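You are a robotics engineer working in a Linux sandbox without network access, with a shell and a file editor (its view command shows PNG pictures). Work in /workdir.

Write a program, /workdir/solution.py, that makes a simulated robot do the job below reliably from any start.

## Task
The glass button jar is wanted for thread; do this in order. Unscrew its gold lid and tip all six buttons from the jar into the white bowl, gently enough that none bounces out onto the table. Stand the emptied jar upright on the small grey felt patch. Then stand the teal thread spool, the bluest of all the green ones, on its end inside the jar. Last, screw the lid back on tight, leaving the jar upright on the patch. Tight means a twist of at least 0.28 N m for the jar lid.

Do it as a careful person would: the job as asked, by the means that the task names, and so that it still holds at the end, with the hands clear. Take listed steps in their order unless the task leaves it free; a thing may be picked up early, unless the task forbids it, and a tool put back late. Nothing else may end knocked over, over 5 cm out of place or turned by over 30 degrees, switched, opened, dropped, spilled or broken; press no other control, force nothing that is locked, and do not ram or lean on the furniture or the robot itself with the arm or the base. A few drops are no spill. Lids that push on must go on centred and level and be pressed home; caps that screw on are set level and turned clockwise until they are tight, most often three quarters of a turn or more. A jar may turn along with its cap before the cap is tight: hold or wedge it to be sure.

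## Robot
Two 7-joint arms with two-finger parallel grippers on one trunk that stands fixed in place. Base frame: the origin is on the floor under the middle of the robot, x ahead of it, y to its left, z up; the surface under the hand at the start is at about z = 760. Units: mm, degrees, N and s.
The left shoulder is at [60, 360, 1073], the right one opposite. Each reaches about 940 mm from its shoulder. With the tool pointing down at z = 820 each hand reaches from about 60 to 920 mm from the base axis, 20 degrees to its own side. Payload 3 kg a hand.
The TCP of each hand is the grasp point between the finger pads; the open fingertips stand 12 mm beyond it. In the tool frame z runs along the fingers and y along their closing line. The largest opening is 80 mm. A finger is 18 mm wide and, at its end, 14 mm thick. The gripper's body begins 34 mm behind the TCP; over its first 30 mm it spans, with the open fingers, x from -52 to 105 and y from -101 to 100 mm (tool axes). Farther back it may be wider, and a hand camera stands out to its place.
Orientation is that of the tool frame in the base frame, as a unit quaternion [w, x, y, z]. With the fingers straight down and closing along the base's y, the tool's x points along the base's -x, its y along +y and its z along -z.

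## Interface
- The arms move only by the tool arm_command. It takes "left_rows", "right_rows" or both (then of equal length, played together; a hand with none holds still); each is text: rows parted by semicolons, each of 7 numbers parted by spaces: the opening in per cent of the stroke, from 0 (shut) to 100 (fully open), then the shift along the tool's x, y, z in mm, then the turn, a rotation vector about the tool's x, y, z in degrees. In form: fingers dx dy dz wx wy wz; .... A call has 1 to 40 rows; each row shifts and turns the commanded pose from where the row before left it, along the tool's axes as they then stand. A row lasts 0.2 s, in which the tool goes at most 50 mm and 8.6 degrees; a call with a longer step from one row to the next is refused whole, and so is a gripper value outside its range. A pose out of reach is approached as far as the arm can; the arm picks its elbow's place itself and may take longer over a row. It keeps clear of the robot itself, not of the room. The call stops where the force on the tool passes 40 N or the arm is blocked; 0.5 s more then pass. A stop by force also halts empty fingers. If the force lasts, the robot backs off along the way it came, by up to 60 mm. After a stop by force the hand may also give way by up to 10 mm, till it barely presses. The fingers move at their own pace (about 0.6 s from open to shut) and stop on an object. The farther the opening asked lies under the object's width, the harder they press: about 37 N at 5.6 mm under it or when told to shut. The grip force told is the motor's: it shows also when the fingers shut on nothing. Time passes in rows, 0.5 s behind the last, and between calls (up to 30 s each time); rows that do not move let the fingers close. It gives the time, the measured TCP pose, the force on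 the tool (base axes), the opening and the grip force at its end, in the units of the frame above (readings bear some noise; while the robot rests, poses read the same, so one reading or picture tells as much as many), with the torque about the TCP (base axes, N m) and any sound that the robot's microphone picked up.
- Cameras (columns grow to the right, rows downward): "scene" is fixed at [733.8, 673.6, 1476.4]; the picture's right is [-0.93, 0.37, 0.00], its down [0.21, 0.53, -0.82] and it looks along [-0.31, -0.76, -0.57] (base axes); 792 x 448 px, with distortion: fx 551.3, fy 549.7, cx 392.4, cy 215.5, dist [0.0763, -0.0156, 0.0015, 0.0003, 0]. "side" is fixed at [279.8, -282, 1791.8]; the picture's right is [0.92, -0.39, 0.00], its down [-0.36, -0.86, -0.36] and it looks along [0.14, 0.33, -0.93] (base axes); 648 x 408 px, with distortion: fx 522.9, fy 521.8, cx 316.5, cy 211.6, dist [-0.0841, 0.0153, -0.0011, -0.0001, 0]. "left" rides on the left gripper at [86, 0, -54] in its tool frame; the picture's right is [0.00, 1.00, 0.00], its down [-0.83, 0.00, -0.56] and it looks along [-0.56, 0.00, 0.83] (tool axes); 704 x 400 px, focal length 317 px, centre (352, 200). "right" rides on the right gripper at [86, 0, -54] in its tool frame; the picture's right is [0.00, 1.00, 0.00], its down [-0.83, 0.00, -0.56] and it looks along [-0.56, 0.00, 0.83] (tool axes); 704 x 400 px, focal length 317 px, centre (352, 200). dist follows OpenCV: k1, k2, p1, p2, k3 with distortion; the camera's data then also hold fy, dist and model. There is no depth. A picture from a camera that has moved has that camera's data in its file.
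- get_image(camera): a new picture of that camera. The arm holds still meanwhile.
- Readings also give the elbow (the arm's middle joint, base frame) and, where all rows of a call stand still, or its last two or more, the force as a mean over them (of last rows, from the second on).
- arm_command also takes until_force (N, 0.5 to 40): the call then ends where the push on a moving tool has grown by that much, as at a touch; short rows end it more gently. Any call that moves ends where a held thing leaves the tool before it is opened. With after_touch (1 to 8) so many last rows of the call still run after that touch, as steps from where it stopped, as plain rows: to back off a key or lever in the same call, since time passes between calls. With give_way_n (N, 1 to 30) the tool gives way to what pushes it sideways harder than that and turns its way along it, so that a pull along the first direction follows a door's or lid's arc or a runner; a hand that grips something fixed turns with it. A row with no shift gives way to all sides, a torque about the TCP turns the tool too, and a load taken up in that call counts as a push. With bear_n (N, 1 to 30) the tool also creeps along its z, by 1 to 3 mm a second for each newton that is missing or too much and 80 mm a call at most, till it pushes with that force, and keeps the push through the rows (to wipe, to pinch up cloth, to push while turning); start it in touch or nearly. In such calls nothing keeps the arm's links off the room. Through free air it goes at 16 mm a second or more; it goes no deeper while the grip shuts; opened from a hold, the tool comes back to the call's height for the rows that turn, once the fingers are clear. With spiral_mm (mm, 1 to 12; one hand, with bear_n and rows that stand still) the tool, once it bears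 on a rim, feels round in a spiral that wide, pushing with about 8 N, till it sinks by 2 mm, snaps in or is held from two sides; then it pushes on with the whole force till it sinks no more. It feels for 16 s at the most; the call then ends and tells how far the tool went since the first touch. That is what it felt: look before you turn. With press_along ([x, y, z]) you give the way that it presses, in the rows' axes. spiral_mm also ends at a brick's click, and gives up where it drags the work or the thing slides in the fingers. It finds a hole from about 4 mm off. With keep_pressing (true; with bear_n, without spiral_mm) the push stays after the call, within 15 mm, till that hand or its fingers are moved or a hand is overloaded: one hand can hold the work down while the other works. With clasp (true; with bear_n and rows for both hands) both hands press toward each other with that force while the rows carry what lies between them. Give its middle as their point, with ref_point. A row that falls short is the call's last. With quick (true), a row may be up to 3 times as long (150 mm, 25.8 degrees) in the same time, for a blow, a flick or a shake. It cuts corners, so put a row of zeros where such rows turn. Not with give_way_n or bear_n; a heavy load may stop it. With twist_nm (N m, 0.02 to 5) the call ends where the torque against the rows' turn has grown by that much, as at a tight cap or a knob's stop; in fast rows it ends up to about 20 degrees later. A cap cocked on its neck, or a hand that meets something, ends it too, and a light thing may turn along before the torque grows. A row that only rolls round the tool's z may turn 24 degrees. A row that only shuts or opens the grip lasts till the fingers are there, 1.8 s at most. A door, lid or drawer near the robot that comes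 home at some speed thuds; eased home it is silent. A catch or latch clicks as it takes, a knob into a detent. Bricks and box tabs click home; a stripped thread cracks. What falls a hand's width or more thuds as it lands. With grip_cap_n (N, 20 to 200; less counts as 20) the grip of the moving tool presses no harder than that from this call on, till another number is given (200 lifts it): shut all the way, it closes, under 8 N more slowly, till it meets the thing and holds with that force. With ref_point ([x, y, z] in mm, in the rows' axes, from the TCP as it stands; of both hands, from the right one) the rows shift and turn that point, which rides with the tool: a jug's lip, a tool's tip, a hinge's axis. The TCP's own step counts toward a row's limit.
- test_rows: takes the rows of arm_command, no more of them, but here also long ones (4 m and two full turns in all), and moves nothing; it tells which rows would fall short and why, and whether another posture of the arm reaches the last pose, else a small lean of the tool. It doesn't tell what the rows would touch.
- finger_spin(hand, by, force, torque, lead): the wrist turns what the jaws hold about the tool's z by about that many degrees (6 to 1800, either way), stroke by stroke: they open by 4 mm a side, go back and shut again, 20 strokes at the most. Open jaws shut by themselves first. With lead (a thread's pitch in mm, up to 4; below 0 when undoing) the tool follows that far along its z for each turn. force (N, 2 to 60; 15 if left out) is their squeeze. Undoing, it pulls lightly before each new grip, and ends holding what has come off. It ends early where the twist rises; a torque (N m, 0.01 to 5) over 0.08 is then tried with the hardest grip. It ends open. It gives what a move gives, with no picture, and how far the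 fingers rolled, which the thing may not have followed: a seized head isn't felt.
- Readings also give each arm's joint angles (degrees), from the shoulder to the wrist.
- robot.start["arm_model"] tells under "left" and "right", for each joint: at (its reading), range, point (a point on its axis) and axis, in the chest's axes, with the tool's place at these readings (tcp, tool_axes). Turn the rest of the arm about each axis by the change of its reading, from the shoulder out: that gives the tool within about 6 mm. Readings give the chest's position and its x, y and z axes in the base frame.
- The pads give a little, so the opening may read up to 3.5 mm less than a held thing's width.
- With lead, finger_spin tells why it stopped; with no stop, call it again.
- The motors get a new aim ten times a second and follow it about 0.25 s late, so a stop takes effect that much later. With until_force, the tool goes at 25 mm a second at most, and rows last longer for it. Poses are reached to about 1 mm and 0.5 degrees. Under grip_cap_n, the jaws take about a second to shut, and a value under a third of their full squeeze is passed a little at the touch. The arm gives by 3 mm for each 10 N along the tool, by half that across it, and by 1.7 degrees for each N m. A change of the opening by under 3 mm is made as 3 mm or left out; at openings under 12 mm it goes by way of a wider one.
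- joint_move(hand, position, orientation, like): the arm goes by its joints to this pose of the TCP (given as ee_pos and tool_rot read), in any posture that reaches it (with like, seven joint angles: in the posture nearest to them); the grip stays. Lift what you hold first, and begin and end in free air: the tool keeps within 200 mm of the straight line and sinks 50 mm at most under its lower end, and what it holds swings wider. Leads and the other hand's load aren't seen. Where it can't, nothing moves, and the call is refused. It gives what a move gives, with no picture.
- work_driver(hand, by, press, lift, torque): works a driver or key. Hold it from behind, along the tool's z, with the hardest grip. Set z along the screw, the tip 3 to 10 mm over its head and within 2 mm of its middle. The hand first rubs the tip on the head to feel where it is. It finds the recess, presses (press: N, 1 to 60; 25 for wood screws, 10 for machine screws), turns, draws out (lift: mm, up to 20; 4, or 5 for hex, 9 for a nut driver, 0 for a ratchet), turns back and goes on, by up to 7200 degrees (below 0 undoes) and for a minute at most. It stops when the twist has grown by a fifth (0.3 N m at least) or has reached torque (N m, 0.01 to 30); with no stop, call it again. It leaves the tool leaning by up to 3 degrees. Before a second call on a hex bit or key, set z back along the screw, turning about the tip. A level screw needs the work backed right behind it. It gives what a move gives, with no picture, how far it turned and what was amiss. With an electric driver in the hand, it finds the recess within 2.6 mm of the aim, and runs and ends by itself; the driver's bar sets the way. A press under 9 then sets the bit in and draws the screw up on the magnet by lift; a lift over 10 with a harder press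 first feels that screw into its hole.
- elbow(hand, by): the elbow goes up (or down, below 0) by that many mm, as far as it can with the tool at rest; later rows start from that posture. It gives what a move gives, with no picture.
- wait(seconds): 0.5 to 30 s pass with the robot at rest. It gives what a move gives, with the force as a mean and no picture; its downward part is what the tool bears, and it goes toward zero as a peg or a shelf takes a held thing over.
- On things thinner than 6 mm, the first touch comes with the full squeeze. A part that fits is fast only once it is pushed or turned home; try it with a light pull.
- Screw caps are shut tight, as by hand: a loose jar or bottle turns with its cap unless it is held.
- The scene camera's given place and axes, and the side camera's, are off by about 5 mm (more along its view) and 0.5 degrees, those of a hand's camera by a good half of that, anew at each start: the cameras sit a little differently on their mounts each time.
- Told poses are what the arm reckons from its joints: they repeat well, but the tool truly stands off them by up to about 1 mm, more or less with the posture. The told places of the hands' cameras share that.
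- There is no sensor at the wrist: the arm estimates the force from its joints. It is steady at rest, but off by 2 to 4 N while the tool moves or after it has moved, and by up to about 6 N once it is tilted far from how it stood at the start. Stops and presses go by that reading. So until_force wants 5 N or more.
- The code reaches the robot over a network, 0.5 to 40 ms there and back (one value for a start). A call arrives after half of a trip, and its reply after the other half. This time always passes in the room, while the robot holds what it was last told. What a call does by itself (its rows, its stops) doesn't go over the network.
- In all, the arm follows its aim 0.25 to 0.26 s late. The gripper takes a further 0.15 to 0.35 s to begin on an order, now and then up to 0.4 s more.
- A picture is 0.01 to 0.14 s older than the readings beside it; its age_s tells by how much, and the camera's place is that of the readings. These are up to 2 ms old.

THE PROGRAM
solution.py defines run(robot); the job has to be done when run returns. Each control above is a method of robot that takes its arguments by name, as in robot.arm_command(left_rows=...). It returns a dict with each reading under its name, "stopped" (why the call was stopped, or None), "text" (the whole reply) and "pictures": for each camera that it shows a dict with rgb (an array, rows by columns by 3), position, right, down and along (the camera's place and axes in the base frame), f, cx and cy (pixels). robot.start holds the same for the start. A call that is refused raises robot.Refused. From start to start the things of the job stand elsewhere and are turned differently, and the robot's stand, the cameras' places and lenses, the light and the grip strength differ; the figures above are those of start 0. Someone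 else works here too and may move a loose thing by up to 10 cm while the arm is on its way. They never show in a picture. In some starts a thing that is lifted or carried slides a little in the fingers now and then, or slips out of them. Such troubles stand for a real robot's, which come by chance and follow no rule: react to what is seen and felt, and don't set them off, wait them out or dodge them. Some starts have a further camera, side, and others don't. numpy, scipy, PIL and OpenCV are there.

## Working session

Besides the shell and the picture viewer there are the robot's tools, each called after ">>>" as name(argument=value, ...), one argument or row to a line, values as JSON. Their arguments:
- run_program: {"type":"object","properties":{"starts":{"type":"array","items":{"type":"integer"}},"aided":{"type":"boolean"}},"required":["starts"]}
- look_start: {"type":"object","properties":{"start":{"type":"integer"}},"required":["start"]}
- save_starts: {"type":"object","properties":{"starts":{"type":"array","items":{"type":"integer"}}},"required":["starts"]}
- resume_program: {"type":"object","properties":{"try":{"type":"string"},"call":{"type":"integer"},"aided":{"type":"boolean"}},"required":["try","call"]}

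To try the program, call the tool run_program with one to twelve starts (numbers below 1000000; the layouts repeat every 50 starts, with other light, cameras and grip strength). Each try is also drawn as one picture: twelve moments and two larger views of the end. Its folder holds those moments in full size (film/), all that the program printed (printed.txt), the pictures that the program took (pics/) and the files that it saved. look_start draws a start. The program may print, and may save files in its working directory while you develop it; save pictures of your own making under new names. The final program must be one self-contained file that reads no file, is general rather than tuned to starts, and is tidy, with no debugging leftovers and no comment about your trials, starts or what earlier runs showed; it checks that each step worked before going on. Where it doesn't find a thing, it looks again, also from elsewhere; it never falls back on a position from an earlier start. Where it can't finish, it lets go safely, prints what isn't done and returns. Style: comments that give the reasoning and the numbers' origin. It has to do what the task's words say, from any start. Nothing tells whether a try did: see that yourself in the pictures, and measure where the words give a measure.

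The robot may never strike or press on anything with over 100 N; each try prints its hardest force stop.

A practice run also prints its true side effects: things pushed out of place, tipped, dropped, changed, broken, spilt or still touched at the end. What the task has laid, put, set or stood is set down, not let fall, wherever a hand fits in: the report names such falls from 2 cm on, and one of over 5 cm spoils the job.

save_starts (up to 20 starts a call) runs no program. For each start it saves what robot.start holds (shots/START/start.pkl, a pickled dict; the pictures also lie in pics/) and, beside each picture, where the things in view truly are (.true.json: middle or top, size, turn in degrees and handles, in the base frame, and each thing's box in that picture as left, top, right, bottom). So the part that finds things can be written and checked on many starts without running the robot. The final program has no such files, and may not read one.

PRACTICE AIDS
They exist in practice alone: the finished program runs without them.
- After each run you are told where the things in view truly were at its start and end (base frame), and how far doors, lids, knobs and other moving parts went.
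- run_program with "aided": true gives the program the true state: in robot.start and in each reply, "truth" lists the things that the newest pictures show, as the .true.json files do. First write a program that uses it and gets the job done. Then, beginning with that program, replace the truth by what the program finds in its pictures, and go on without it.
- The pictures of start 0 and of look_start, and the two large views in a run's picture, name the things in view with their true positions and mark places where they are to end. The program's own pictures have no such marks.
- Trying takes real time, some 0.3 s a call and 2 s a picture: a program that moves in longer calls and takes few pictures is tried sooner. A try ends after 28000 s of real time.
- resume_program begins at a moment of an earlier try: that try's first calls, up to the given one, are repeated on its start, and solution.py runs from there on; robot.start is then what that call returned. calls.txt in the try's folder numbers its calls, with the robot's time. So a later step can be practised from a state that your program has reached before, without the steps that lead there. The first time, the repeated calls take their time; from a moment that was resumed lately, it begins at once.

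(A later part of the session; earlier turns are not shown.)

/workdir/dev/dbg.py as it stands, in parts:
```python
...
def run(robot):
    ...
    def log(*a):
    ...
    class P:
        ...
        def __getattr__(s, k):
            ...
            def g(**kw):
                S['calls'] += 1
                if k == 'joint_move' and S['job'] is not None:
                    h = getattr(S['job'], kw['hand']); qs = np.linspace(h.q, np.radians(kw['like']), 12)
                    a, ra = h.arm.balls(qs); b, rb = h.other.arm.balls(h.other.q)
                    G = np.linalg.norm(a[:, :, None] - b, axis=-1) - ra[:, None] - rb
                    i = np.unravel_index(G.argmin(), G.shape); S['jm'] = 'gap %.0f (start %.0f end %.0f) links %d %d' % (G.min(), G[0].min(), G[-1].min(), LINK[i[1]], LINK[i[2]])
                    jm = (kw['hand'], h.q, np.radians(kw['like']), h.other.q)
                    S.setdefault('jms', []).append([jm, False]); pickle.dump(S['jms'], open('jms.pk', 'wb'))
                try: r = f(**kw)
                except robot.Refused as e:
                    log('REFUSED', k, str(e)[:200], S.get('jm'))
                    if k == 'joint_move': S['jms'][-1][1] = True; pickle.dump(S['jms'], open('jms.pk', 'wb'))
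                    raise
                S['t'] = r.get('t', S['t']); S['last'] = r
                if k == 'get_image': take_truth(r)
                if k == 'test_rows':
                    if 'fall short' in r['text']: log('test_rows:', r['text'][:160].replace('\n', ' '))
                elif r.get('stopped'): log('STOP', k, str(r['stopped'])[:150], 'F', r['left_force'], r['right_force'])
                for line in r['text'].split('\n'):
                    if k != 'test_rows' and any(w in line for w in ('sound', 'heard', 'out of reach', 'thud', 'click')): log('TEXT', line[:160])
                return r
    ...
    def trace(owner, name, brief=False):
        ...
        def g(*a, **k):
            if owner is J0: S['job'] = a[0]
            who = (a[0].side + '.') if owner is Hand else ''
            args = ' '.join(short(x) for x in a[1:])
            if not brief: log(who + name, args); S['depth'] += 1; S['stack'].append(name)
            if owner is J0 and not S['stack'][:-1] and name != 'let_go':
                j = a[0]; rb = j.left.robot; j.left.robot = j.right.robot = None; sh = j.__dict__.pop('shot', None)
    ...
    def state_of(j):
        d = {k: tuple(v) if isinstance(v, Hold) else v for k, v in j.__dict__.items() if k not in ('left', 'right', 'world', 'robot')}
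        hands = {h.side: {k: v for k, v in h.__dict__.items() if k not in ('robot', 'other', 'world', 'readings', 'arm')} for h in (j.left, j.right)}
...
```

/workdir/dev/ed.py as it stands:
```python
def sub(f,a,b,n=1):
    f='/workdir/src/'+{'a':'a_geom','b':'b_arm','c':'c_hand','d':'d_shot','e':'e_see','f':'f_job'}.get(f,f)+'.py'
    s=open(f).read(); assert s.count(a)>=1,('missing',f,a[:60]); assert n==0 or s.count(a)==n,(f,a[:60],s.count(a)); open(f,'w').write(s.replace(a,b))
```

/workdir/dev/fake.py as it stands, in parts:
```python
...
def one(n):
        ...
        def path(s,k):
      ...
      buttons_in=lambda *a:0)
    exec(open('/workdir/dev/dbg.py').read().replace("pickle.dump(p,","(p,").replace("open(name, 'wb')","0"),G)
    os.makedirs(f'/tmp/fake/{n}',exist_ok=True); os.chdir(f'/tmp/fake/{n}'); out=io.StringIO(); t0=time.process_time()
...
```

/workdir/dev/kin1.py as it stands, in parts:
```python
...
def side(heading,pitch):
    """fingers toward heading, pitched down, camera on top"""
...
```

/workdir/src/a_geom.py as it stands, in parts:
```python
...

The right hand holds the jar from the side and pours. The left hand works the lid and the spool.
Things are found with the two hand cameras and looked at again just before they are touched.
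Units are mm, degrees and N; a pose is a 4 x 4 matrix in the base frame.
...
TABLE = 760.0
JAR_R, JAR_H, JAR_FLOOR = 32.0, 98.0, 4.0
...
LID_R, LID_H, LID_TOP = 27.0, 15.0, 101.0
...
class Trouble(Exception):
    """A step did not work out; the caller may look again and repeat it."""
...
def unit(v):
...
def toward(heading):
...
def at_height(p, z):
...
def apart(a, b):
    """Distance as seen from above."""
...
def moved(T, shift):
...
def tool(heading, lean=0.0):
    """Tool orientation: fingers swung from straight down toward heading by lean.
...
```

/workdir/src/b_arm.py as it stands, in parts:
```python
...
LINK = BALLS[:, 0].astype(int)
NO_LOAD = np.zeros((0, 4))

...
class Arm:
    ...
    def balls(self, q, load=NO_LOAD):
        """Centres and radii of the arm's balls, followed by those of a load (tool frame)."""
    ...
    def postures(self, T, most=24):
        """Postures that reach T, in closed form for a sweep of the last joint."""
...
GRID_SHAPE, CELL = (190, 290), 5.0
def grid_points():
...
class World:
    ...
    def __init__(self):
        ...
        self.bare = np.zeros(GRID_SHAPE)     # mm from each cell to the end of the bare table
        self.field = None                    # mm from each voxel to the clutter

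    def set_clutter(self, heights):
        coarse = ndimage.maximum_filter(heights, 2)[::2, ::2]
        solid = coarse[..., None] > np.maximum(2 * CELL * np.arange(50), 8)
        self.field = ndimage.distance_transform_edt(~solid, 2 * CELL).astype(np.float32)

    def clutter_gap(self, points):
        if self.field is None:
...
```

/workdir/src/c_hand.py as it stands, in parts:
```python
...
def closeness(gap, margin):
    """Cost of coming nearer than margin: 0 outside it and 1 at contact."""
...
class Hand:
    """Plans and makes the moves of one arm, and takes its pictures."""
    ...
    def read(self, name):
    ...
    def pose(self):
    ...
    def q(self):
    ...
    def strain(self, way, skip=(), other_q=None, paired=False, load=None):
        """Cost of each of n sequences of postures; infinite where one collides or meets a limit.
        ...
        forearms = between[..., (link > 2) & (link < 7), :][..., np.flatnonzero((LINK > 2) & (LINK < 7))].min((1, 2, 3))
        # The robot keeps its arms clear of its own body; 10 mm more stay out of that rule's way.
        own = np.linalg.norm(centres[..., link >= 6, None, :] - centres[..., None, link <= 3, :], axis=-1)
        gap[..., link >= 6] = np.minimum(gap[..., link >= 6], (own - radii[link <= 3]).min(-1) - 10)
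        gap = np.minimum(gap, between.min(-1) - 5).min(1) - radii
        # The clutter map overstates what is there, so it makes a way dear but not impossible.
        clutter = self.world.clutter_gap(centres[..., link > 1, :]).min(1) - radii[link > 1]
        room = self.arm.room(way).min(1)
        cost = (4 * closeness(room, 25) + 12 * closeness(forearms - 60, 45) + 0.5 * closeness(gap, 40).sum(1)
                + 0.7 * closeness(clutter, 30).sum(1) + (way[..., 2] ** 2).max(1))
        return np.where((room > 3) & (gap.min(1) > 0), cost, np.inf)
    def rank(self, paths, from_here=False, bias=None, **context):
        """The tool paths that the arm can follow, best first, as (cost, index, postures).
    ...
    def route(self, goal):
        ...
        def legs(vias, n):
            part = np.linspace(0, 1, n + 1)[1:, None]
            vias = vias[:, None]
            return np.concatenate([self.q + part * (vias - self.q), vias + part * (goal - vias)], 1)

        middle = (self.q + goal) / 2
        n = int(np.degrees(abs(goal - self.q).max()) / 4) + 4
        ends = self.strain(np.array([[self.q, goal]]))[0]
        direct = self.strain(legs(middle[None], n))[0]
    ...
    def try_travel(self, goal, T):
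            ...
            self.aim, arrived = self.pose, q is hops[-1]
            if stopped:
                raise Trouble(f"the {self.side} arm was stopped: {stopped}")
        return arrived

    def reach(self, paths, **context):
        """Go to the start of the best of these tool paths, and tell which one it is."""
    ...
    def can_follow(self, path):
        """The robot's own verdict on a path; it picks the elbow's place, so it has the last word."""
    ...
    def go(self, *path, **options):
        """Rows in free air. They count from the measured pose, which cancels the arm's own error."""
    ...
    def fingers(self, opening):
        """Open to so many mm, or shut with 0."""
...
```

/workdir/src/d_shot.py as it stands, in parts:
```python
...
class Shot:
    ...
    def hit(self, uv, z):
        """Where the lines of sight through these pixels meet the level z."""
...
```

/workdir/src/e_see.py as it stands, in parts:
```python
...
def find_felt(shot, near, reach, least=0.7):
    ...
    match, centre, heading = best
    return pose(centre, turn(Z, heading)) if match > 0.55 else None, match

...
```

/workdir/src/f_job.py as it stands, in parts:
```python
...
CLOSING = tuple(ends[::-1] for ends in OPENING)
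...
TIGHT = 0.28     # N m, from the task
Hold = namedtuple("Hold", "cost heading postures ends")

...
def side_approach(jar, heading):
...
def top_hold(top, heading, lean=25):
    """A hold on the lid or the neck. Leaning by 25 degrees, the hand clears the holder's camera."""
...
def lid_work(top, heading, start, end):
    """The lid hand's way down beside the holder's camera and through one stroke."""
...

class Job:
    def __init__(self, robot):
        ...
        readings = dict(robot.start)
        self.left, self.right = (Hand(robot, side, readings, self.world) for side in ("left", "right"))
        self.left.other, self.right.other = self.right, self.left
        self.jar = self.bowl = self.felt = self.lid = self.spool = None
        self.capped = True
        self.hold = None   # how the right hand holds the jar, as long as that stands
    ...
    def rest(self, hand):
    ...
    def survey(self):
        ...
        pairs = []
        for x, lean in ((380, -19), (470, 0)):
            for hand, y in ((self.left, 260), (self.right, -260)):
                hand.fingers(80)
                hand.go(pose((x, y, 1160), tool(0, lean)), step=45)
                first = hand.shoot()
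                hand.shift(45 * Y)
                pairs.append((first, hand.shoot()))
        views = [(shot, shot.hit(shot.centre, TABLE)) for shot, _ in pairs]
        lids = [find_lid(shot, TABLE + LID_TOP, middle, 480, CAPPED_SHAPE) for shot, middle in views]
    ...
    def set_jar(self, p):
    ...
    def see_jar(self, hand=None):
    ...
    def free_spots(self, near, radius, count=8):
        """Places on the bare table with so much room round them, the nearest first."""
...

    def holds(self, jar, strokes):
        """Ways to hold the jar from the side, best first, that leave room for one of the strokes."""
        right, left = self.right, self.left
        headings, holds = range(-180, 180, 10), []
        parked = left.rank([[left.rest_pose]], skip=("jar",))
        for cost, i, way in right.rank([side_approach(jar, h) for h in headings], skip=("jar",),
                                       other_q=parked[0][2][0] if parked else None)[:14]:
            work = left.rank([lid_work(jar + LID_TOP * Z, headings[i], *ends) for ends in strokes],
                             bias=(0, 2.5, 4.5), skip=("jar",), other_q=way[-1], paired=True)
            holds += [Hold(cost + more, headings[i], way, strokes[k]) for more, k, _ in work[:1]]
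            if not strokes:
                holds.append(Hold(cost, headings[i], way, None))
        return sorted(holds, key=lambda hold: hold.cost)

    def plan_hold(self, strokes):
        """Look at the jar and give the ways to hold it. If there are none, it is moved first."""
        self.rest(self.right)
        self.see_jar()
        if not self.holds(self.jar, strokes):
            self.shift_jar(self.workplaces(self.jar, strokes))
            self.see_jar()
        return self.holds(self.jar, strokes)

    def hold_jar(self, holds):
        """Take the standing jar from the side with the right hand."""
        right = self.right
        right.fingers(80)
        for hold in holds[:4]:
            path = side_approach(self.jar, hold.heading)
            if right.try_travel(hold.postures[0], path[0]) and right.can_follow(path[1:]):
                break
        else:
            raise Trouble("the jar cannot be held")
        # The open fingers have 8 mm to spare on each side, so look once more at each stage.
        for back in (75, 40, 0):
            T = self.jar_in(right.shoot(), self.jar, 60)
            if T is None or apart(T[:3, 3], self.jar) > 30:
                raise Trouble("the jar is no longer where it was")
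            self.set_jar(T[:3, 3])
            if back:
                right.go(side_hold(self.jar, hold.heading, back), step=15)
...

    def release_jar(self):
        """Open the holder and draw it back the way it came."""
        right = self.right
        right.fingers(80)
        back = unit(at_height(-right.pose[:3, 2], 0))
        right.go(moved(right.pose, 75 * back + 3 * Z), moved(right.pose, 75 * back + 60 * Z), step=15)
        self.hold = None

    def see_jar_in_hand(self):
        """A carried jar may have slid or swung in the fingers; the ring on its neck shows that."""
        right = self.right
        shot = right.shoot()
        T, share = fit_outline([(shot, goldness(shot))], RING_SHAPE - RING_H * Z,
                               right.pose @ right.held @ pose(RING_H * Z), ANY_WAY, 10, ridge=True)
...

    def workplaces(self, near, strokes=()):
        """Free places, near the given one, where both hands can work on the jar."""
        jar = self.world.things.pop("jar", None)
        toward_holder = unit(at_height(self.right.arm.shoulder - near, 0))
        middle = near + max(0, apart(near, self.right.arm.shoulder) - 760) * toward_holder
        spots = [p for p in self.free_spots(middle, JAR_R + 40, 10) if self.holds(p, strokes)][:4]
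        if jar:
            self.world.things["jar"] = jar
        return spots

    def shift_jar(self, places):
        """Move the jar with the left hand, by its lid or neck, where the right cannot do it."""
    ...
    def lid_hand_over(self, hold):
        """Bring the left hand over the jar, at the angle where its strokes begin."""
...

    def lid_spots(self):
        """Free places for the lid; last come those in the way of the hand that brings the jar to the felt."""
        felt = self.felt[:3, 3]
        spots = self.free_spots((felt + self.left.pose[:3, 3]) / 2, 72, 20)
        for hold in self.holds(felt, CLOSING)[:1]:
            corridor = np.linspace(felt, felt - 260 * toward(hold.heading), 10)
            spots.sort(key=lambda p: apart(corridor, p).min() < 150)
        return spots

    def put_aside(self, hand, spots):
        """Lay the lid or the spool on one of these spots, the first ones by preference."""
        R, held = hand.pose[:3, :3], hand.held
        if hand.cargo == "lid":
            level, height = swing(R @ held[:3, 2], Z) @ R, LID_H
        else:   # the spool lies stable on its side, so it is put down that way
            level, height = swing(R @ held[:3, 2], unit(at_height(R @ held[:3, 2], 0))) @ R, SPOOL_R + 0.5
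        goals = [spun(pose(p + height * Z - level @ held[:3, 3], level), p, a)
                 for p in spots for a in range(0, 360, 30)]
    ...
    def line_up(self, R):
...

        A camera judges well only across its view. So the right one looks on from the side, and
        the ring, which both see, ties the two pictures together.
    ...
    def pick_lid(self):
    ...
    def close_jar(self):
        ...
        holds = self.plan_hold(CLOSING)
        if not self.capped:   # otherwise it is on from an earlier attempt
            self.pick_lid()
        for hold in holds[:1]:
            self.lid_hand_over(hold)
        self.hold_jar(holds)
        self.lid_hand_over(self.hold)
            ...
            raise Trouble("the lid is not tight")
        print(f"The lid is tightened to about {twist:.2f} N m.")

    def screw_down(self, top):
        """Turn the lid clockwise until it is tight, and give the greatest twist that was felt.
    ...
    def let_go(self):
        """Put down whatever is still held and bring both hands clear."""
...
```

View /tmp/a.png

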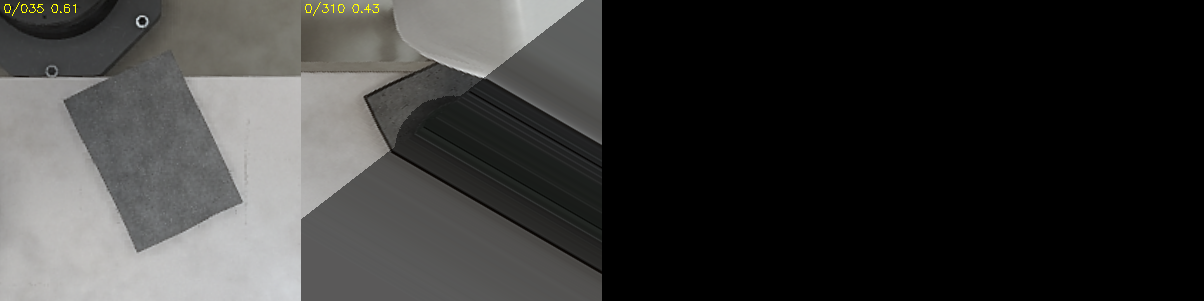

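```bash
cd /workdir; grep find_felt runs/031_start0/log.txt | sed -n 9,10p | cut -c1-150; cat > /tmp/e.py <<'E'
import re
exec(open('dev/ed.py').read())
s=open('src/f_job.py').read()
# names by part
head,body=s.split('class Job:')
body=body.replace('self.left','self.worker').replace('self.right','self.holder')
out=[]
for line in body.split('\n'):
    code,sep,com=line.partition('#')
    if '"' not in code or 'read("' in code or 'Trouble' not in code and '"""' not in code and 'for side' not in code:
        code=re.sub(r'\bleft\b','worker',code); code=re.sub(r'\bright\b','holder',code)
    out.append(code+sep+com)
open('src/f_job.py','w').write(head+'class Job:'+'\n'.join(out))
E
cp src/f_job.py /tmp/f_old.py; python3 /tmp/e.py; grep -n "\bleft\b\|\bright\b\|_left\|_right" src/f_job.py | cut -c1-170; diff <(grep -c "" /tmp/f_old.py) <(grep -c "" src/f_job.py); grep -n '^ *[A-Za-z].*\(worker\|holder\).*' src/f_job.py | grep -v "[=(.]" 
```

```text
 303  423.7     find_felt [350.  50. 760.] 300 -> (T[288. 124. 763.] z[  0   0 100],0.55)  cpu 1.8
 305  427.0     find_felt [288. 124. 760.] 110 -> (T[140.  -4. 763.] z[  0   0 100],0.60)  
14:# camera. The shorter strokes are for places close to the left shoulder.
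116:        self.worker, self.holder = (Hand(robot, side, readings, self.world) for side in ("left", "right"))
120:        self.hold = None   # how the right hand holds the jar, as long as that stands
372:        """Take the standing jar from the side with the right hand."""
426:        """Move the jar with the left hand, by its lid or neck, where the right cannot do it."""
448:        """Bring the left hand over the jar, at the angle where its strokes begin."""
453:        """Shut the left fingers on the lid of the held jar, and give its top's place as they feel it.
493:                holder.follow([holding])   # the stop has left it where the pull took it
555:        """Tip the jar out and right it again. Tells whether that was done.
936:    def free_left(self):
950:        """Whether the lid in the left hand is down on the jar."""
954:    def free_right(self):
970:        for act in (self.free_left, self.free_right, lambda: self.rest(self.worker), lambda: self.rest(self.holder)):
```

```bash
cd /workdir; cat > /tmp/e.py <<'E'
exec(open('dev/ed.py').read())
sub('a','''The right hand holds the jar from the side and pours. The left hand works the lid and the spool.
''','''The holder, as a rule the right hand, takes the jar from the side and pours. The worker, the other
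hand, deals with the lid and the spool.
''')
sub('e','if match > 0.55 else None, match','if match > (0.55 if reach > 150 else 0.5) else None, match')
sub('f','''        self.worker, self.holder = (Hand(robot, side, readings, self.world) for side in ("left", "right"))
        self.worker.other, self.holder.other = self.holder, self.worker
''','''        self.left, self.right = (Hand(robot, side, readings, self.world) for side in ("left", "right"))
        self.left.other, self.right.other = self.right, self.left
        self.worker, self.holder = self.left, self.right
''')
sub('f','''how the right hand holds the jar, as long as that stands
''','''how the holder has the jar, as long as that stands
        self.tried = []    # places where work on the lid was begun
''')
sub('f','Take the standing jar from the side with the right hand.','Take the standing jar from the side.')
sub('f','Move the jar with the left hand, by its lid or neck, where the right cannot do it.','Move the jar with the worker, by its lid or neck, where the holder cannot do it.')
sub('f','Bring the left hand over the jar','Bring the worker over the jar')
sub('f','Shut the left fingers on the lid',"Shut the worker's fingers on the lid")
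sub('f','the lid in the left hand is',"the lid in the worker's fingers is")
sub('f','free_left','free_worker',0); sub('f','free_right','free_holder',0)
sub('f','So the right one looks on','So the idle hand looks on') if 'So the right one looks on' in open('src/f_job.py').read() else print('?')
sub('f','The shorter strokes are for places close to the left shoulder.','The shorter strokes are for places close to its shoulder.')
sub('f','"cost heading postures ends"','"cost holder heading postures ends"')
sub('f','''        for x, lean in ((380, -19), (470, 0)):
            for hand, y in ((self.worker, 260), (self.holder, -260)):
                hand.fingers(80)
                hand.go(pose((x, y, 1160), tool(0, lean)), step=45)
''','''        # Straight down, then ahead, then from high enough to see the tops of tall things.
        for x, z, lean in ((380, 1160, -19), (450, 1160, 0), (330, 1340, 10)):
            for hand, y in ((self.left, 260), (self.right, -260)):
                hand.fingers(80)
                hand.go(pose((x, y, z), tool(0, lean)), step=45)
''')
sub('f','views = [(shot, shot.hit(shot.centre, TABLE)) for shot, _ in pairs]','views = [(shot, shot.hit(shot.centre, TABLE)) for shot, _ in pairs[:4]]')
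s=open('src/f_job.py').read()
a=s.index('    def holds(self'); b=s.index('    def hold_jar')
s=s[:a]+'''    def holds(self, jar, strokes):
        """Ways to hold the jar from the side, best first, that leave room for one of the strokes.

        Close to the left shoulder that arm is too folded to close the jar; the hands then change
        parts. A cost over 11 means joints within a few degrees of their limits.
        """
        headings, holds = range(-180, 180, 10), []
        for holder in (self.right, self.left) if strokes is CLOSING else (self.holder,):
            worker = holder.other
            parked = worker.rank([[worker.rest_pose]], skip=("jar",))
            for cost, i, way in holder.rank([side_approach(jar, h) for h in headings], skip=("jar",),
                                            other_q=parked[0][2][0] if parked else None)[:14]:
                work = worker.rank([lid_work(jar + LID_TOP * Z, headings[i], *ends) for ends in strokes],
                                   bias=(0, 2.5, 4.5), skip=("jar",), other_q=way[-1], paired=True)
                holds += [Hold(cost + more, holder, headings[i], way, strokes[k]) for more, k, _ in work[:1]]
                if not strokes:
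                    holds.append(Hold(cost, holder, headings[i], way, None))
            if any(hold.cost < 7 for hold in holds):
                break
        return sorted((hold for hold in holds if hold.cost < 11 or not strokes), key=lambda hold: hold.cost)

    def plan_hold(self, strokes):
        """Look at the jar and give the ways to hold it.

        If there are none, or the lid has twice given trouble in this place, it is moved first.
        """
        self.rest(self.holder)
        self.see_jar()
        holds = self.holds(self.jar, strokes)
        if not holds or sum(apart(p, self.jar) < 30 for p, kind in self.tried if strokes and kind is strokes) > 1:
            self.shift_jar(self.workplaces(self.jar, strokes))
            self.see_jar()
            holds = self.holds(self.jar, strokes)
        if not holds:
            raise Trouble("the jar cannot be held")
        self.tried.append((self.jar, strokes))
        self.worker, self.holder = holds[0].holder.other, holds[0].holder
        return [hold for hold in holds if hold.holder is self.holder]

'''+s[b:]
a=s.index('    def release_jar'); b=s.index('    def see_jar_in_hand')
s=s[:a]+'''    def release_jar(self):
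        """Open the holder and draw it back the way it came, or upward if the arm has no room for that."""
        holder = self.holder
        if holder.cargo and self.hold:
            self.set_jar(self.jar)
        holder.fingers(80)
        self.hold = None
        back = unit(at_height(-holder.pose[:3, 2], 0))
        paths = [[moved(holder.pose, d * back + 3 * Z), moved(holder.pose, d * back + up * Z)]
                 for d, up in ((75, 60), (45, 80), (5, 90))]
        holder.go(*next(filter(holder.can_follow, paths), paths[-1]), step=15)

'''+s[b:]
a=s.index('    def workplaces'); b=s.index('    def shift_jar')
s=s[:a]+'''    def workplaces(self, near, strokes=()):
        """Free places where both hands can work on the jar, the easy ones near the given one first."""
        jar = self.world.things.pop("jar", None)
        between = at_height(self.left.arm.shoulder + self.right.arm.shoulder, TABLE) / 2 + 330 * X
        spots = [p for p in self.free_spots((at_height(near, TABLE) + between) / 2, JAR_R + 40, 10) if apart(p, near) > 50]
        costs = [(hold.cost + apart(p, near) / 100, p) for p in spots for hold in self.holds(p, strokes)[:1]]
        if jar:
            self.world.things["jar"] = jar
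        return [p for _, p in sorted(costs, key=lambda c: c[0])[:3]]

'''+s[b:]
a=s.index('    def lid_spots'); b=s.index('    def put_aside')
s=s[:a]+'''    def lid_spots(self):
        """Free places for the lid, the handy ones first.

        It should not lie in the way of the hand that will hold the jar on the felt, and the other
        hand should reach it with ease.
        """
        felt = self.felt[:3, 3]
        spots = self.free_spots((felt + self.worker.pose[:3, 3]) / 2, 72, 20)
        for hold in self.holds(felt, CLOSING)[:1]:
            corridor = np.linspace(felt, felt - 260 * toward(hold.heading), 10)
            picks = [[top_hold(p + LID_H * Z, h)] for p in spots for h in range(0, 360, 60)]
            easy = {i // 6 for cost, i, _ in hold.holder.other.rank(picks, other_q=hold.holder.arm.postures(hold.holder.rest_pose)[0]) if cost < 6}
            order = sorted(range(len(spots)), key=lambda i: (i not in easy, apart(corridor, spots[i]).min() < 150))
            spots = [spots[i] for i in order]
        return spots

'''+s[b:]
open('src/f_job.py','w').write(s)
sub('f','''        self.worker.reach([path], skip=("jar",), other_q=hold.postures[-1], paired=True)
''','''        self.worker.reach([path], skip=("jar",), other_q=hold.postures[-1], paired=True)
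        if not self.worker.can_follow(path[1:]):
            raise Trouble("the arm has no room to turn the lid here")
''')
sub('f','''        if not self.capped:   # otherwise it is on from an earlier attempt
            self.pick_lid()
''','''        worker, holder = self.worker, self.holder
        self.rest(holder)
        if not self.capped:   # otherwise it is on from an earlier attempt
            self.pick_lid()
''')
sub('f','''        worker, holder = self.worker, self.holder
        self.rest(holder)
        self.see_jar()
        if not self.capped:   # the last''','''        self.rest(self.holder)
        self.see_jar()
        if not self.capped:   # the last''')
sub('f','''        for hold in holds[:1]:
            self.lid_hand_over(hold)
''','''        self.lid_hand_over(holds[0])
''')
sub('f','''                except (Trouble, self.worker.robot.Refused) as trouble:
                    print(f"While letting go: {trouble}")
''','''                except (Trouble, self.worker.robot.Refused) as trouble:
                    print(f"While letting go: {trouble}")
        self.worker, self.holder = self.left, self.right
''')
sub('f','''        print(f"The lid is tightened to about {twist:.2f} N m.")
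''','''        print(f"The lid is tightened to about {twist:.2f} N m.")
        self.let_go()
''')
# planner
sub('c','''(own - radii[link <= 3]).min(-1) - 10)''','''(own - radii[link <= 3]).min(-1) - 20)''')
sub('c','''own body; 10 mm more''','''own body; 20 mm more''')
sub('c','''        clutter = self.world.clutter_gap(centres[..., link > 1, :]).min(1) - radii[link > 1]
''','''        # Only the fingers, which the caller places with more care, come close to it cheaply.
        clutter = self.world.clutter_gap(centres[..., link > 1, :]).min(1) - radii[link > 1]
        bulk = self.world.clutter_gap(centres[..., BULK, :]).min(1) - radii[BULK]
''')
sub('c','''+ 0.7 * closeness(clutter, 30).sum(1) + (way''','''+ 0.7 * closeness(clutter, 30).sum(1) + 5 * closeness(bulk, 12).max(1) + (way''')
sub('b','''NO_LOAD = ''','''BULK = np.flatnonzero(LINK > 1)[:-3]   # all that moves, but for the fingers
NO_LOAD = ''')
sub('c','''            part = np.linspace(0, 1, n + 1)[1:, None]
            vias = vias[:, None]
            return np.concatenate([self.q + part * (vias - self.q), vias + part * (goal - vias)], 1)

''','''            part = np.linspace(0, 1, n + 1)[1:, None]
            vias = vias[:, None]
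            return np.concatenate([self.q + part * (vias - self.q), vias + part * (goal - vias)], 1)[:, cramped * n // 3:]

        # An arm that stands too near a limit or a thing is let off for the first stretch.
        cramped = int(np.isinf(self.strain(self.q[None, None])[0]))
''')
sub('c','''            if stopped:
                raise Trouble(f"the {self.side} arm was stopped: {stopped}")
''','''            if stopped:
                if "force" in stopped:   # something unseen is there; later ways will go round it
                    self.world.add_clutter(self.arm.balls(self.q)[0][LINK >= 6])
                raise Trouble(f"the {self.side} arm was stopped: {stopped}")
''')
sub('b','''    def set_clutter(self, heights):
''','''    def set_clutter(self, heights):
        self.heights = heights
''')
sub('b','''        self.field = None      ''','''        self.heights = np.zeros(GRID_SHAPE)  # height of the clutter on each cell
        self.field = None      ''')
sub('b','''    def clutter_gap(self''','''    def add_clutter(self, points):
        near = np.any([apart(grid_points(), p) < 40 for p in points], 0)
        self.set_clutter(np.maximum(self.heights, near * (points[:, 2].mean() - TABLE)))

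    def clutter_gap(self''')
E
python3 /tmp/e.py
python3 - <<'E'
s=open('/workdir/dev/dbg.py').read()
s=s.replace("d = {k: tuple(v) if isinstance(v, Hold) else v for k, v in j.__dict__.items() if k not in ('left', 'right', 'world', 'robot')}","d = {k: tuple(v._replace(holder=None)) if isinstance(v, Hold) else v for k, v in j.__dict__.items() if k not in ('left', 'right', 'world', 'robot', 'worker', 'holder')}")
s=s.replace("            if owner is J0 and not S['stack'][:-1] and name != 'let_go':","            if owner is J0 and not S['stack'][:-1] and name != 'let_go' and not brief:")
s=s.replace("S['jms'][-1][1] = True;","S['jms'].pop();").replace("log('REFUSED', k,","S['calls'] -= 1; log('REFUSED', k,")
open('/workdir/dev/dbg.py','w').write(s)
E
grep -n "holds(\|closeness(bulk" src/f_job.py | head -20; python3 dev/fake.py 5 0 31 38 32 16 13 39
```

```text
?
296:        if not hand.holds(width):
351:    def holds(self, jar, strokes):
379:        holds = self.holds(self.jar, strokes)
383:            holds = self.holds(self.jar, strokes)
431:        if not holder.holds(2 * JAR_R):
443:        costs = [(hold.cost + apart(p, near) / 100, p) for p in spots for hold in self.holds(p, strokes)[:1]]
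535:        for hold in self.holds(felt, CLOSING)[:1]:
632:        return next(([p] for p in (middle, middle + 14 * along, middle - 14 * along) if self.holds(p, CLOSING)), [middle])
744:        if share < 0.4 or not worker.holds(2 * SPOOL_R):
884:            if share < 0.4 or not worker.holds(2 * LID_R):
971:        if worker.cargo and worker.holds(worker.width):
989:        if holder.cargo and holder.holds(holder.width) and self.hold is None:
5: t 457 cpu 7 calls 343 felt [0. 0.] tilt 150 fall 56 turn 11 | Done.
0: t 424 cpu 6 calls 314 felt [-0. -0.] tilt 150 fall 56 turn 11 | Done.
31: t 564 cpu 10 calls 412 felt [-0.  0.] tilt 150 fall 56 turn 11 | Done.
38: t 723 cpu 14 calls 508 felt [ 0. -0.] tilt 150 fall 57 turn 11 | While screwing the lid on: the lid is not tight / Done.
32: t 717 cpu 15 calls 505 felt [-14.   0.] tilt 150 fall 56 turn 11 | While screwing the lid on: the lid is not tight / Done.
16: t 717 cpu 13 calls 508 felt [-0.  0.] tilt 150 fall 57 turn 11 | While screwing the lid on: the lid is not tight / Done.
13: t 791 cpu 15 calls 553 felt [-0.  0.] tilt 150 fall 57 turn 11 | While screwing the lid on: the lid is not tight / Done.
39: t 539 cpu 10 calls 404 felt [-0. -0.] tilt 150 fall 56 turn 11 | Done.
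```

```bash
cd /workdir; wc -l src/*; cat dev/fake.py
```

```text
  105 src/a_geom.py
  175 src/b_arm.py
  260 src/c_hand.py
   88 src/d_shot.py
  346 src/e_see.py
 1031 src/f_job.py
 2005 total
"""Offline stand-in: kinematics only, finders answer from the truth. usage: fake.py layouts... (log in /tmp/fake/N/log.txt)"""
import os
os.environ['OMP_NUM_THREADS']=os.environ['OPENBLAS_NUM_THREADS']='1'
import sys,glob,pickle,time,io,contextlib
sys.path.insert(0,'/workdir/dev')
from summ import truth
def one(n):
    G={'__name__':'x'}; exec('\n'.join(open(f).read() for f in sorted(glob.glob('/workdir/src/*.py'))),G); globals().update({k:v for k,v in G.items() if k[:2]!='__'})
    start=pickle.load(open(f'/workdir/shots/{n%40}/start.pkl','rb')); T=truth(n%40); c=lambda k:np.array(T[k]['centre'],float)
    sp=c('thread spool'); d=np.rint((sp[:2]-(758,89))/5).astype(int)
    O=dict(jar=pose(at_height(c('button jar'),760)),bowl=pose(at_height(c('damping bowl'),760)),felt=pose(at_height(c('felt patch'),763),turn(Z,T['felt patch']['yaw']+90)),spool=pose(at_height(sp,777.5),swing(Z,toward(-59))))
    if n>=40:
        rng=np.random.default_rng(n)
        for _ in range(100):
            k=('jar','bowl','felt')[n//40%3]; p=O[k][:3,3]+rng.uniform(40,100)*toward(rng.uniform(0,360)); r=dict(jar=35,bowl=62,felt=62)
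            if all(apart(p,O[j][:3,3])>r[k]+r[j] for j in r if j!=k) and sp[0]-758+240+r[k]*.7<p[0]<sp[0]-200: O[k][:3,3]=p; break
    O['lid']=O['jar']@pose(101*Z); St=dict(turn=0.0,on=True,rolled=0,t=0.0,tilt=0,injar=False)
    h,bare=pickle.load(open('/workdir/dev/clutter5.pk','rb')); h=ndimage.shift(h,d,order=0,mode='nearest'); bare=ndimage.shift(bare,d,order=0,mode='nearest')
    G['clutter_map']=lambda pairs:(h,bare)
    class H: pass
    A={}
    for s in('left','right'):
        a=A[s]=H(); a.arm=Arm(start,s); a.q=np.radians(start[s+'_joint angles']); a.T=a.arm.tcp(a.q); a.open=80; a.hold=None
        a.mount=np.linalg.inv(a.T)@told_pose(start['pictures'][s])
    W=dict(jar=62.4,lid=53,spool=34.6)
    def reply(stopped=None,text=''):
        r=dict(stopped=stopped,text=text,t=St['t'])
        for s,a in A.items():
            r.update({s+'_ee_pos':a.T[:3,3].round(1).tolist(),s+'_tool_rot':np.roll(Rotation.from_matrix(a.T[:3,:3]).as_quat(),1).tolist(),s+'_opening':a.open,s+'_joint angles':np.degrees(a.q).tolist(),s+'_force':[0,0,0],s+'_moment':[0,0,(1 if s=='left' else -1)*np.clip((-St['turn']+25)/25,0,1)*(St['on'] and A['left'].hold=='lid' and St.get('off',False))]})
        return r
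    def setpose(a,Tn):
        if a.hold=='lid' and St['on'] and A['right'].hold=='jar': St['turn']=max(0,St['turn']+(heading_of(Tn[:3,1])-heading_of(a.T[:3,1])+180)%360-180)
        a.T=Tn
        if a.hold:
            k='jar' if a.hold=='lid' and St['on'] and A['right'].hold!='jar' else a.hold
            if not(k=='lid' and St['on']): O[k]=Tn@a.rel[k]
            St['tilt']=max(St['tilt'],angle_between(O['jar'][:3,2],Z))
        if St['on']: O['lid']=O['jar']@pose((101+min(3,St['turn']/90))*Z)
        if St['injar']: O['spool']=O['jar']@pose(32*Z)
    def base(p): l=np.linalg.inv(O['felt'])@np.append(p,1); return 763 if (abs(l[:2])<(51,36)).all() else 760
    def touch(a,Tn):
        up=Tn[2,3]>a.T[2,3]
        if a.hold=='lid' and St['on'] and A['right'].hold=='jar':
            if up and St['turn']>290: St['on']=False; St['off']=True; return False
            return up
        if not a.hold: return a.open<1 and min((PAD_CORNERS@Tn[:3,:3].T+Tn[:3,3])[:,2])<795
        k='jar' if a.hold=='lid' and St['on'] else a.hold
        p=(Tn@a.rel[k])[:3,3]
        if up: return False
        if k=='lid' and apart(p,O['jar'][:3,3])<10 and p[2]<O['jar'][2,3]+104: St['on']=True; St['turn']=274; return True
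        return p[2]-dict(jar=0,lid=15,spool=17.5)[k]<base(p)
    class R:
        class Refused(Exception): pass
        def __init__(s): s.start=dict(start,**reply())
        def joint_move(s,hand,position,orientation,like):
            a=A[hand]; St['t']+=1+np.degrees(abs(np.radians(like)-a.q).max())/40; a.q=np.radians(like); setpose(a,pose(position,Rotation.from_quat(np.roll(orientation,-1)).as_matrix())); return reply()
        def path(s,k):
            side='left' if 'left_rows' in k else 'right'; a=A[side]; Tn=a.T; P=[]
            rows=np.array([r.split() for r in k[side+'_rows'].split(';')],float); assert len(rows)<=40
            for r in rows: Tn=Tn@pose(r[1:4],turn(r[4:],1)); P.append(Tn)
            way,miss=a.arm.track(a.q[None],np.array([P])); return a,rows,P,way[0],miss[0]
        def test_rows(s,**k): return dict(text='fall short' if s.path(k)[4]>8 else 'ok')
        def arm_command(s,**k):
            a,rows,P,way,miss=s.path(k); St['t']+=.5+.2*len(rows)
            if np.linalg.norm(rows[:,1:4],axis=1).max()>50 or np.linalg.norm(rows[:,4:],axis=1).max()>8.6: raise s.Refused('step')
            if miss>8: a.q=way[-1]; setpose(a,a.arm.tcp(a.q)); return reply(text='out of reach')
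            g=rows[0,0]*.8
            if g>0:
                if a.hold=='spool' and apart(O['spool'][:3,3],O['jar'][:3,3])<4: St['injar']=True; St['fall']=O['spool'][2,3]-O['jar'][2,3]-32
                a.hold=None; a.open=g
            elif a.open>0 and not a.hold:
                near=lambda k,z:np.linalg.norm((O[k]@(0,0,z,1))[:3]-a.T[:3,3])
                a.hold=next((k for k,z,r in(('lid',-2,10),('jar',53,12),('jar',98,8),('spool',0,30)) if near(k,z)<r),None)
                a.open=(48 if a.hold=='jar' and a.T[2,3]>850 else W[a.hold]) if a.hold else 0; a.rel={k:np.linalg.inv(a.T)@O[k] for k in O}
            for Tn,q in zip(P,way):
                if 'until_force' in k and touch(a,Tn): return reply('touch')
                if 'twist_nm' in k and St['turn']<20: return reply('twist')
                if a.open<1 and not a.hold and a.T[2,3]<815 and abs(Tn[2,3]-a.T[2,3])<.1 and apart(Tn[:3,3],O['spool'][:3,3])<60:
                    O['spool']=moved(O['spool'],(Tn-a.T)[:3,3]/2)
                a.q=q; setpose(a,Tn)
            return reply()
        def get_image(s,camera):
            a=A[camera]; F=a.T@a.mount
            return dict(reply(),pictures={camera:dict(rgb=np.full((400,704,3),100,np.uint8),position=F[:3,3],right=F[:3,0],down=F[:3,1],along=F[:3,2],f=317,cx=352,cy=200)})
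    def seen(shot,k,near,reach,z=0):
        p=(O[k]@(0,0,z,1))[:3]; uv=shot.project(p)
        return O[k].copy() if (0<uv).all() and (uv<(704,400)).all() and abs(p-near)[:2].max()<reach+40 else None
    def fit(views,shape,T,*a,**k):
        if shape is G['SPOOL_SHAPE']: Tn=O['spool'].copy(); return (Tn if Tn[:3,2]@T[:3,2]>0 else Tn@pose(0*Z,turn(X,180))),1.
        if shape is G['LID_SHAPE'] or shape is G['CAPPED_SHAPE']: return O['lid'].copy(),1.
        return O['jar']@pose((82-shape[0,2])*Z),1.
    def obstacles(shot,spool):
        ax,ac=toward(-59),toward(31); u,v=np.meshgrid(np.arange(-24,25,1.5),np.arange(-17,18,1.5)); B=u.reshape(-1,1)*ax+v.reshape(-1,1)*ac+at_height(sp,777.5)
        return np.vstack([B-34.5*ac,B-69*ac,B-62*ax-20*ac])
    G.update(table_tint=lambda p:np.ones(3,np.float32),goldness=lambda s:None,tealness=lambda s:None,fit_outline=fit,obstacles_round=obstacles,
      find_lid=lambda shot,z,near,reach,*a,**k:seen(shot,'lid',near,reach) if abs(O['lid'][2,3]-z)<20 else None,
      find_ring=lambda shot,b,near,reach,*a:seen(shot,'jar',near,reach,82),
      find_bowl=lambda shot,near,reach,least=0:(lambda t:(t,.6*(t is not None)))(seen(shot,"bowl",near,reach,51) if not least else O["bowl"].copy()),
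      find_felt=lambda shot,near,reach,least=0:(lambda t:(t,.8*(t is not None)))(seen(shot,'felt',near,reach)),
      find_spool=lambda shot,near,reach:seen(shot,'spool',near,reach),
      bluest_green=lambda shot,near,reach:(O['spool'][:3,3].copy(),.7*(seen(shot,'spool',near,reach) is not None)),
      spool_lean=lambda shot,jar:(5 if n%2 and not St.setdefault("rock",[]) and not St["rock"].append(1) else 0) if apart(O["spool"][:3,3],O["jar"][:3,3])<20 else None,
      buttons_in=lambda *a:0)
    exec(open('/workdir/dev/dbg.py').read().replace("pickle.dump(p,","(p,").replace("open(name, 'wb')","0"),G)
    os.makedirs(f'/tmp/fake/{n}',exist_ok=True); os.chdir(f'/tmp/fake/{n}'); out=io.StringIO(); t0=time.process_time()
    with contextlib.redirect_stdout(out): G['run'](R())
    l=(np.linalg.inv(O['felt'])@O['jar'][:,3])[:2]
    L=[x for x in out.getvalue().strip().split('\n') if not x.startswith('The lid is')]
    return f"{n}: t {St['t']:.0f} cpu {time.process_time()-t0:.0f} calls {G['DBG']['calls']} felt {l.round()} tilt {St['tilt']:.0f} fall {St.get('fall',0):.0f} turn {St['turn']:.0f} | "+' / '.join(dict.fromkeys(L))[-330:]
if __name__=='__main__':
    from multiprocessing import Pool
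    with Pool(2,maxtasksperchild=1) as p:
        for r in p.imap(one,[int(x) for x in sys.argv[1:]]): print(r,flush=True)
```

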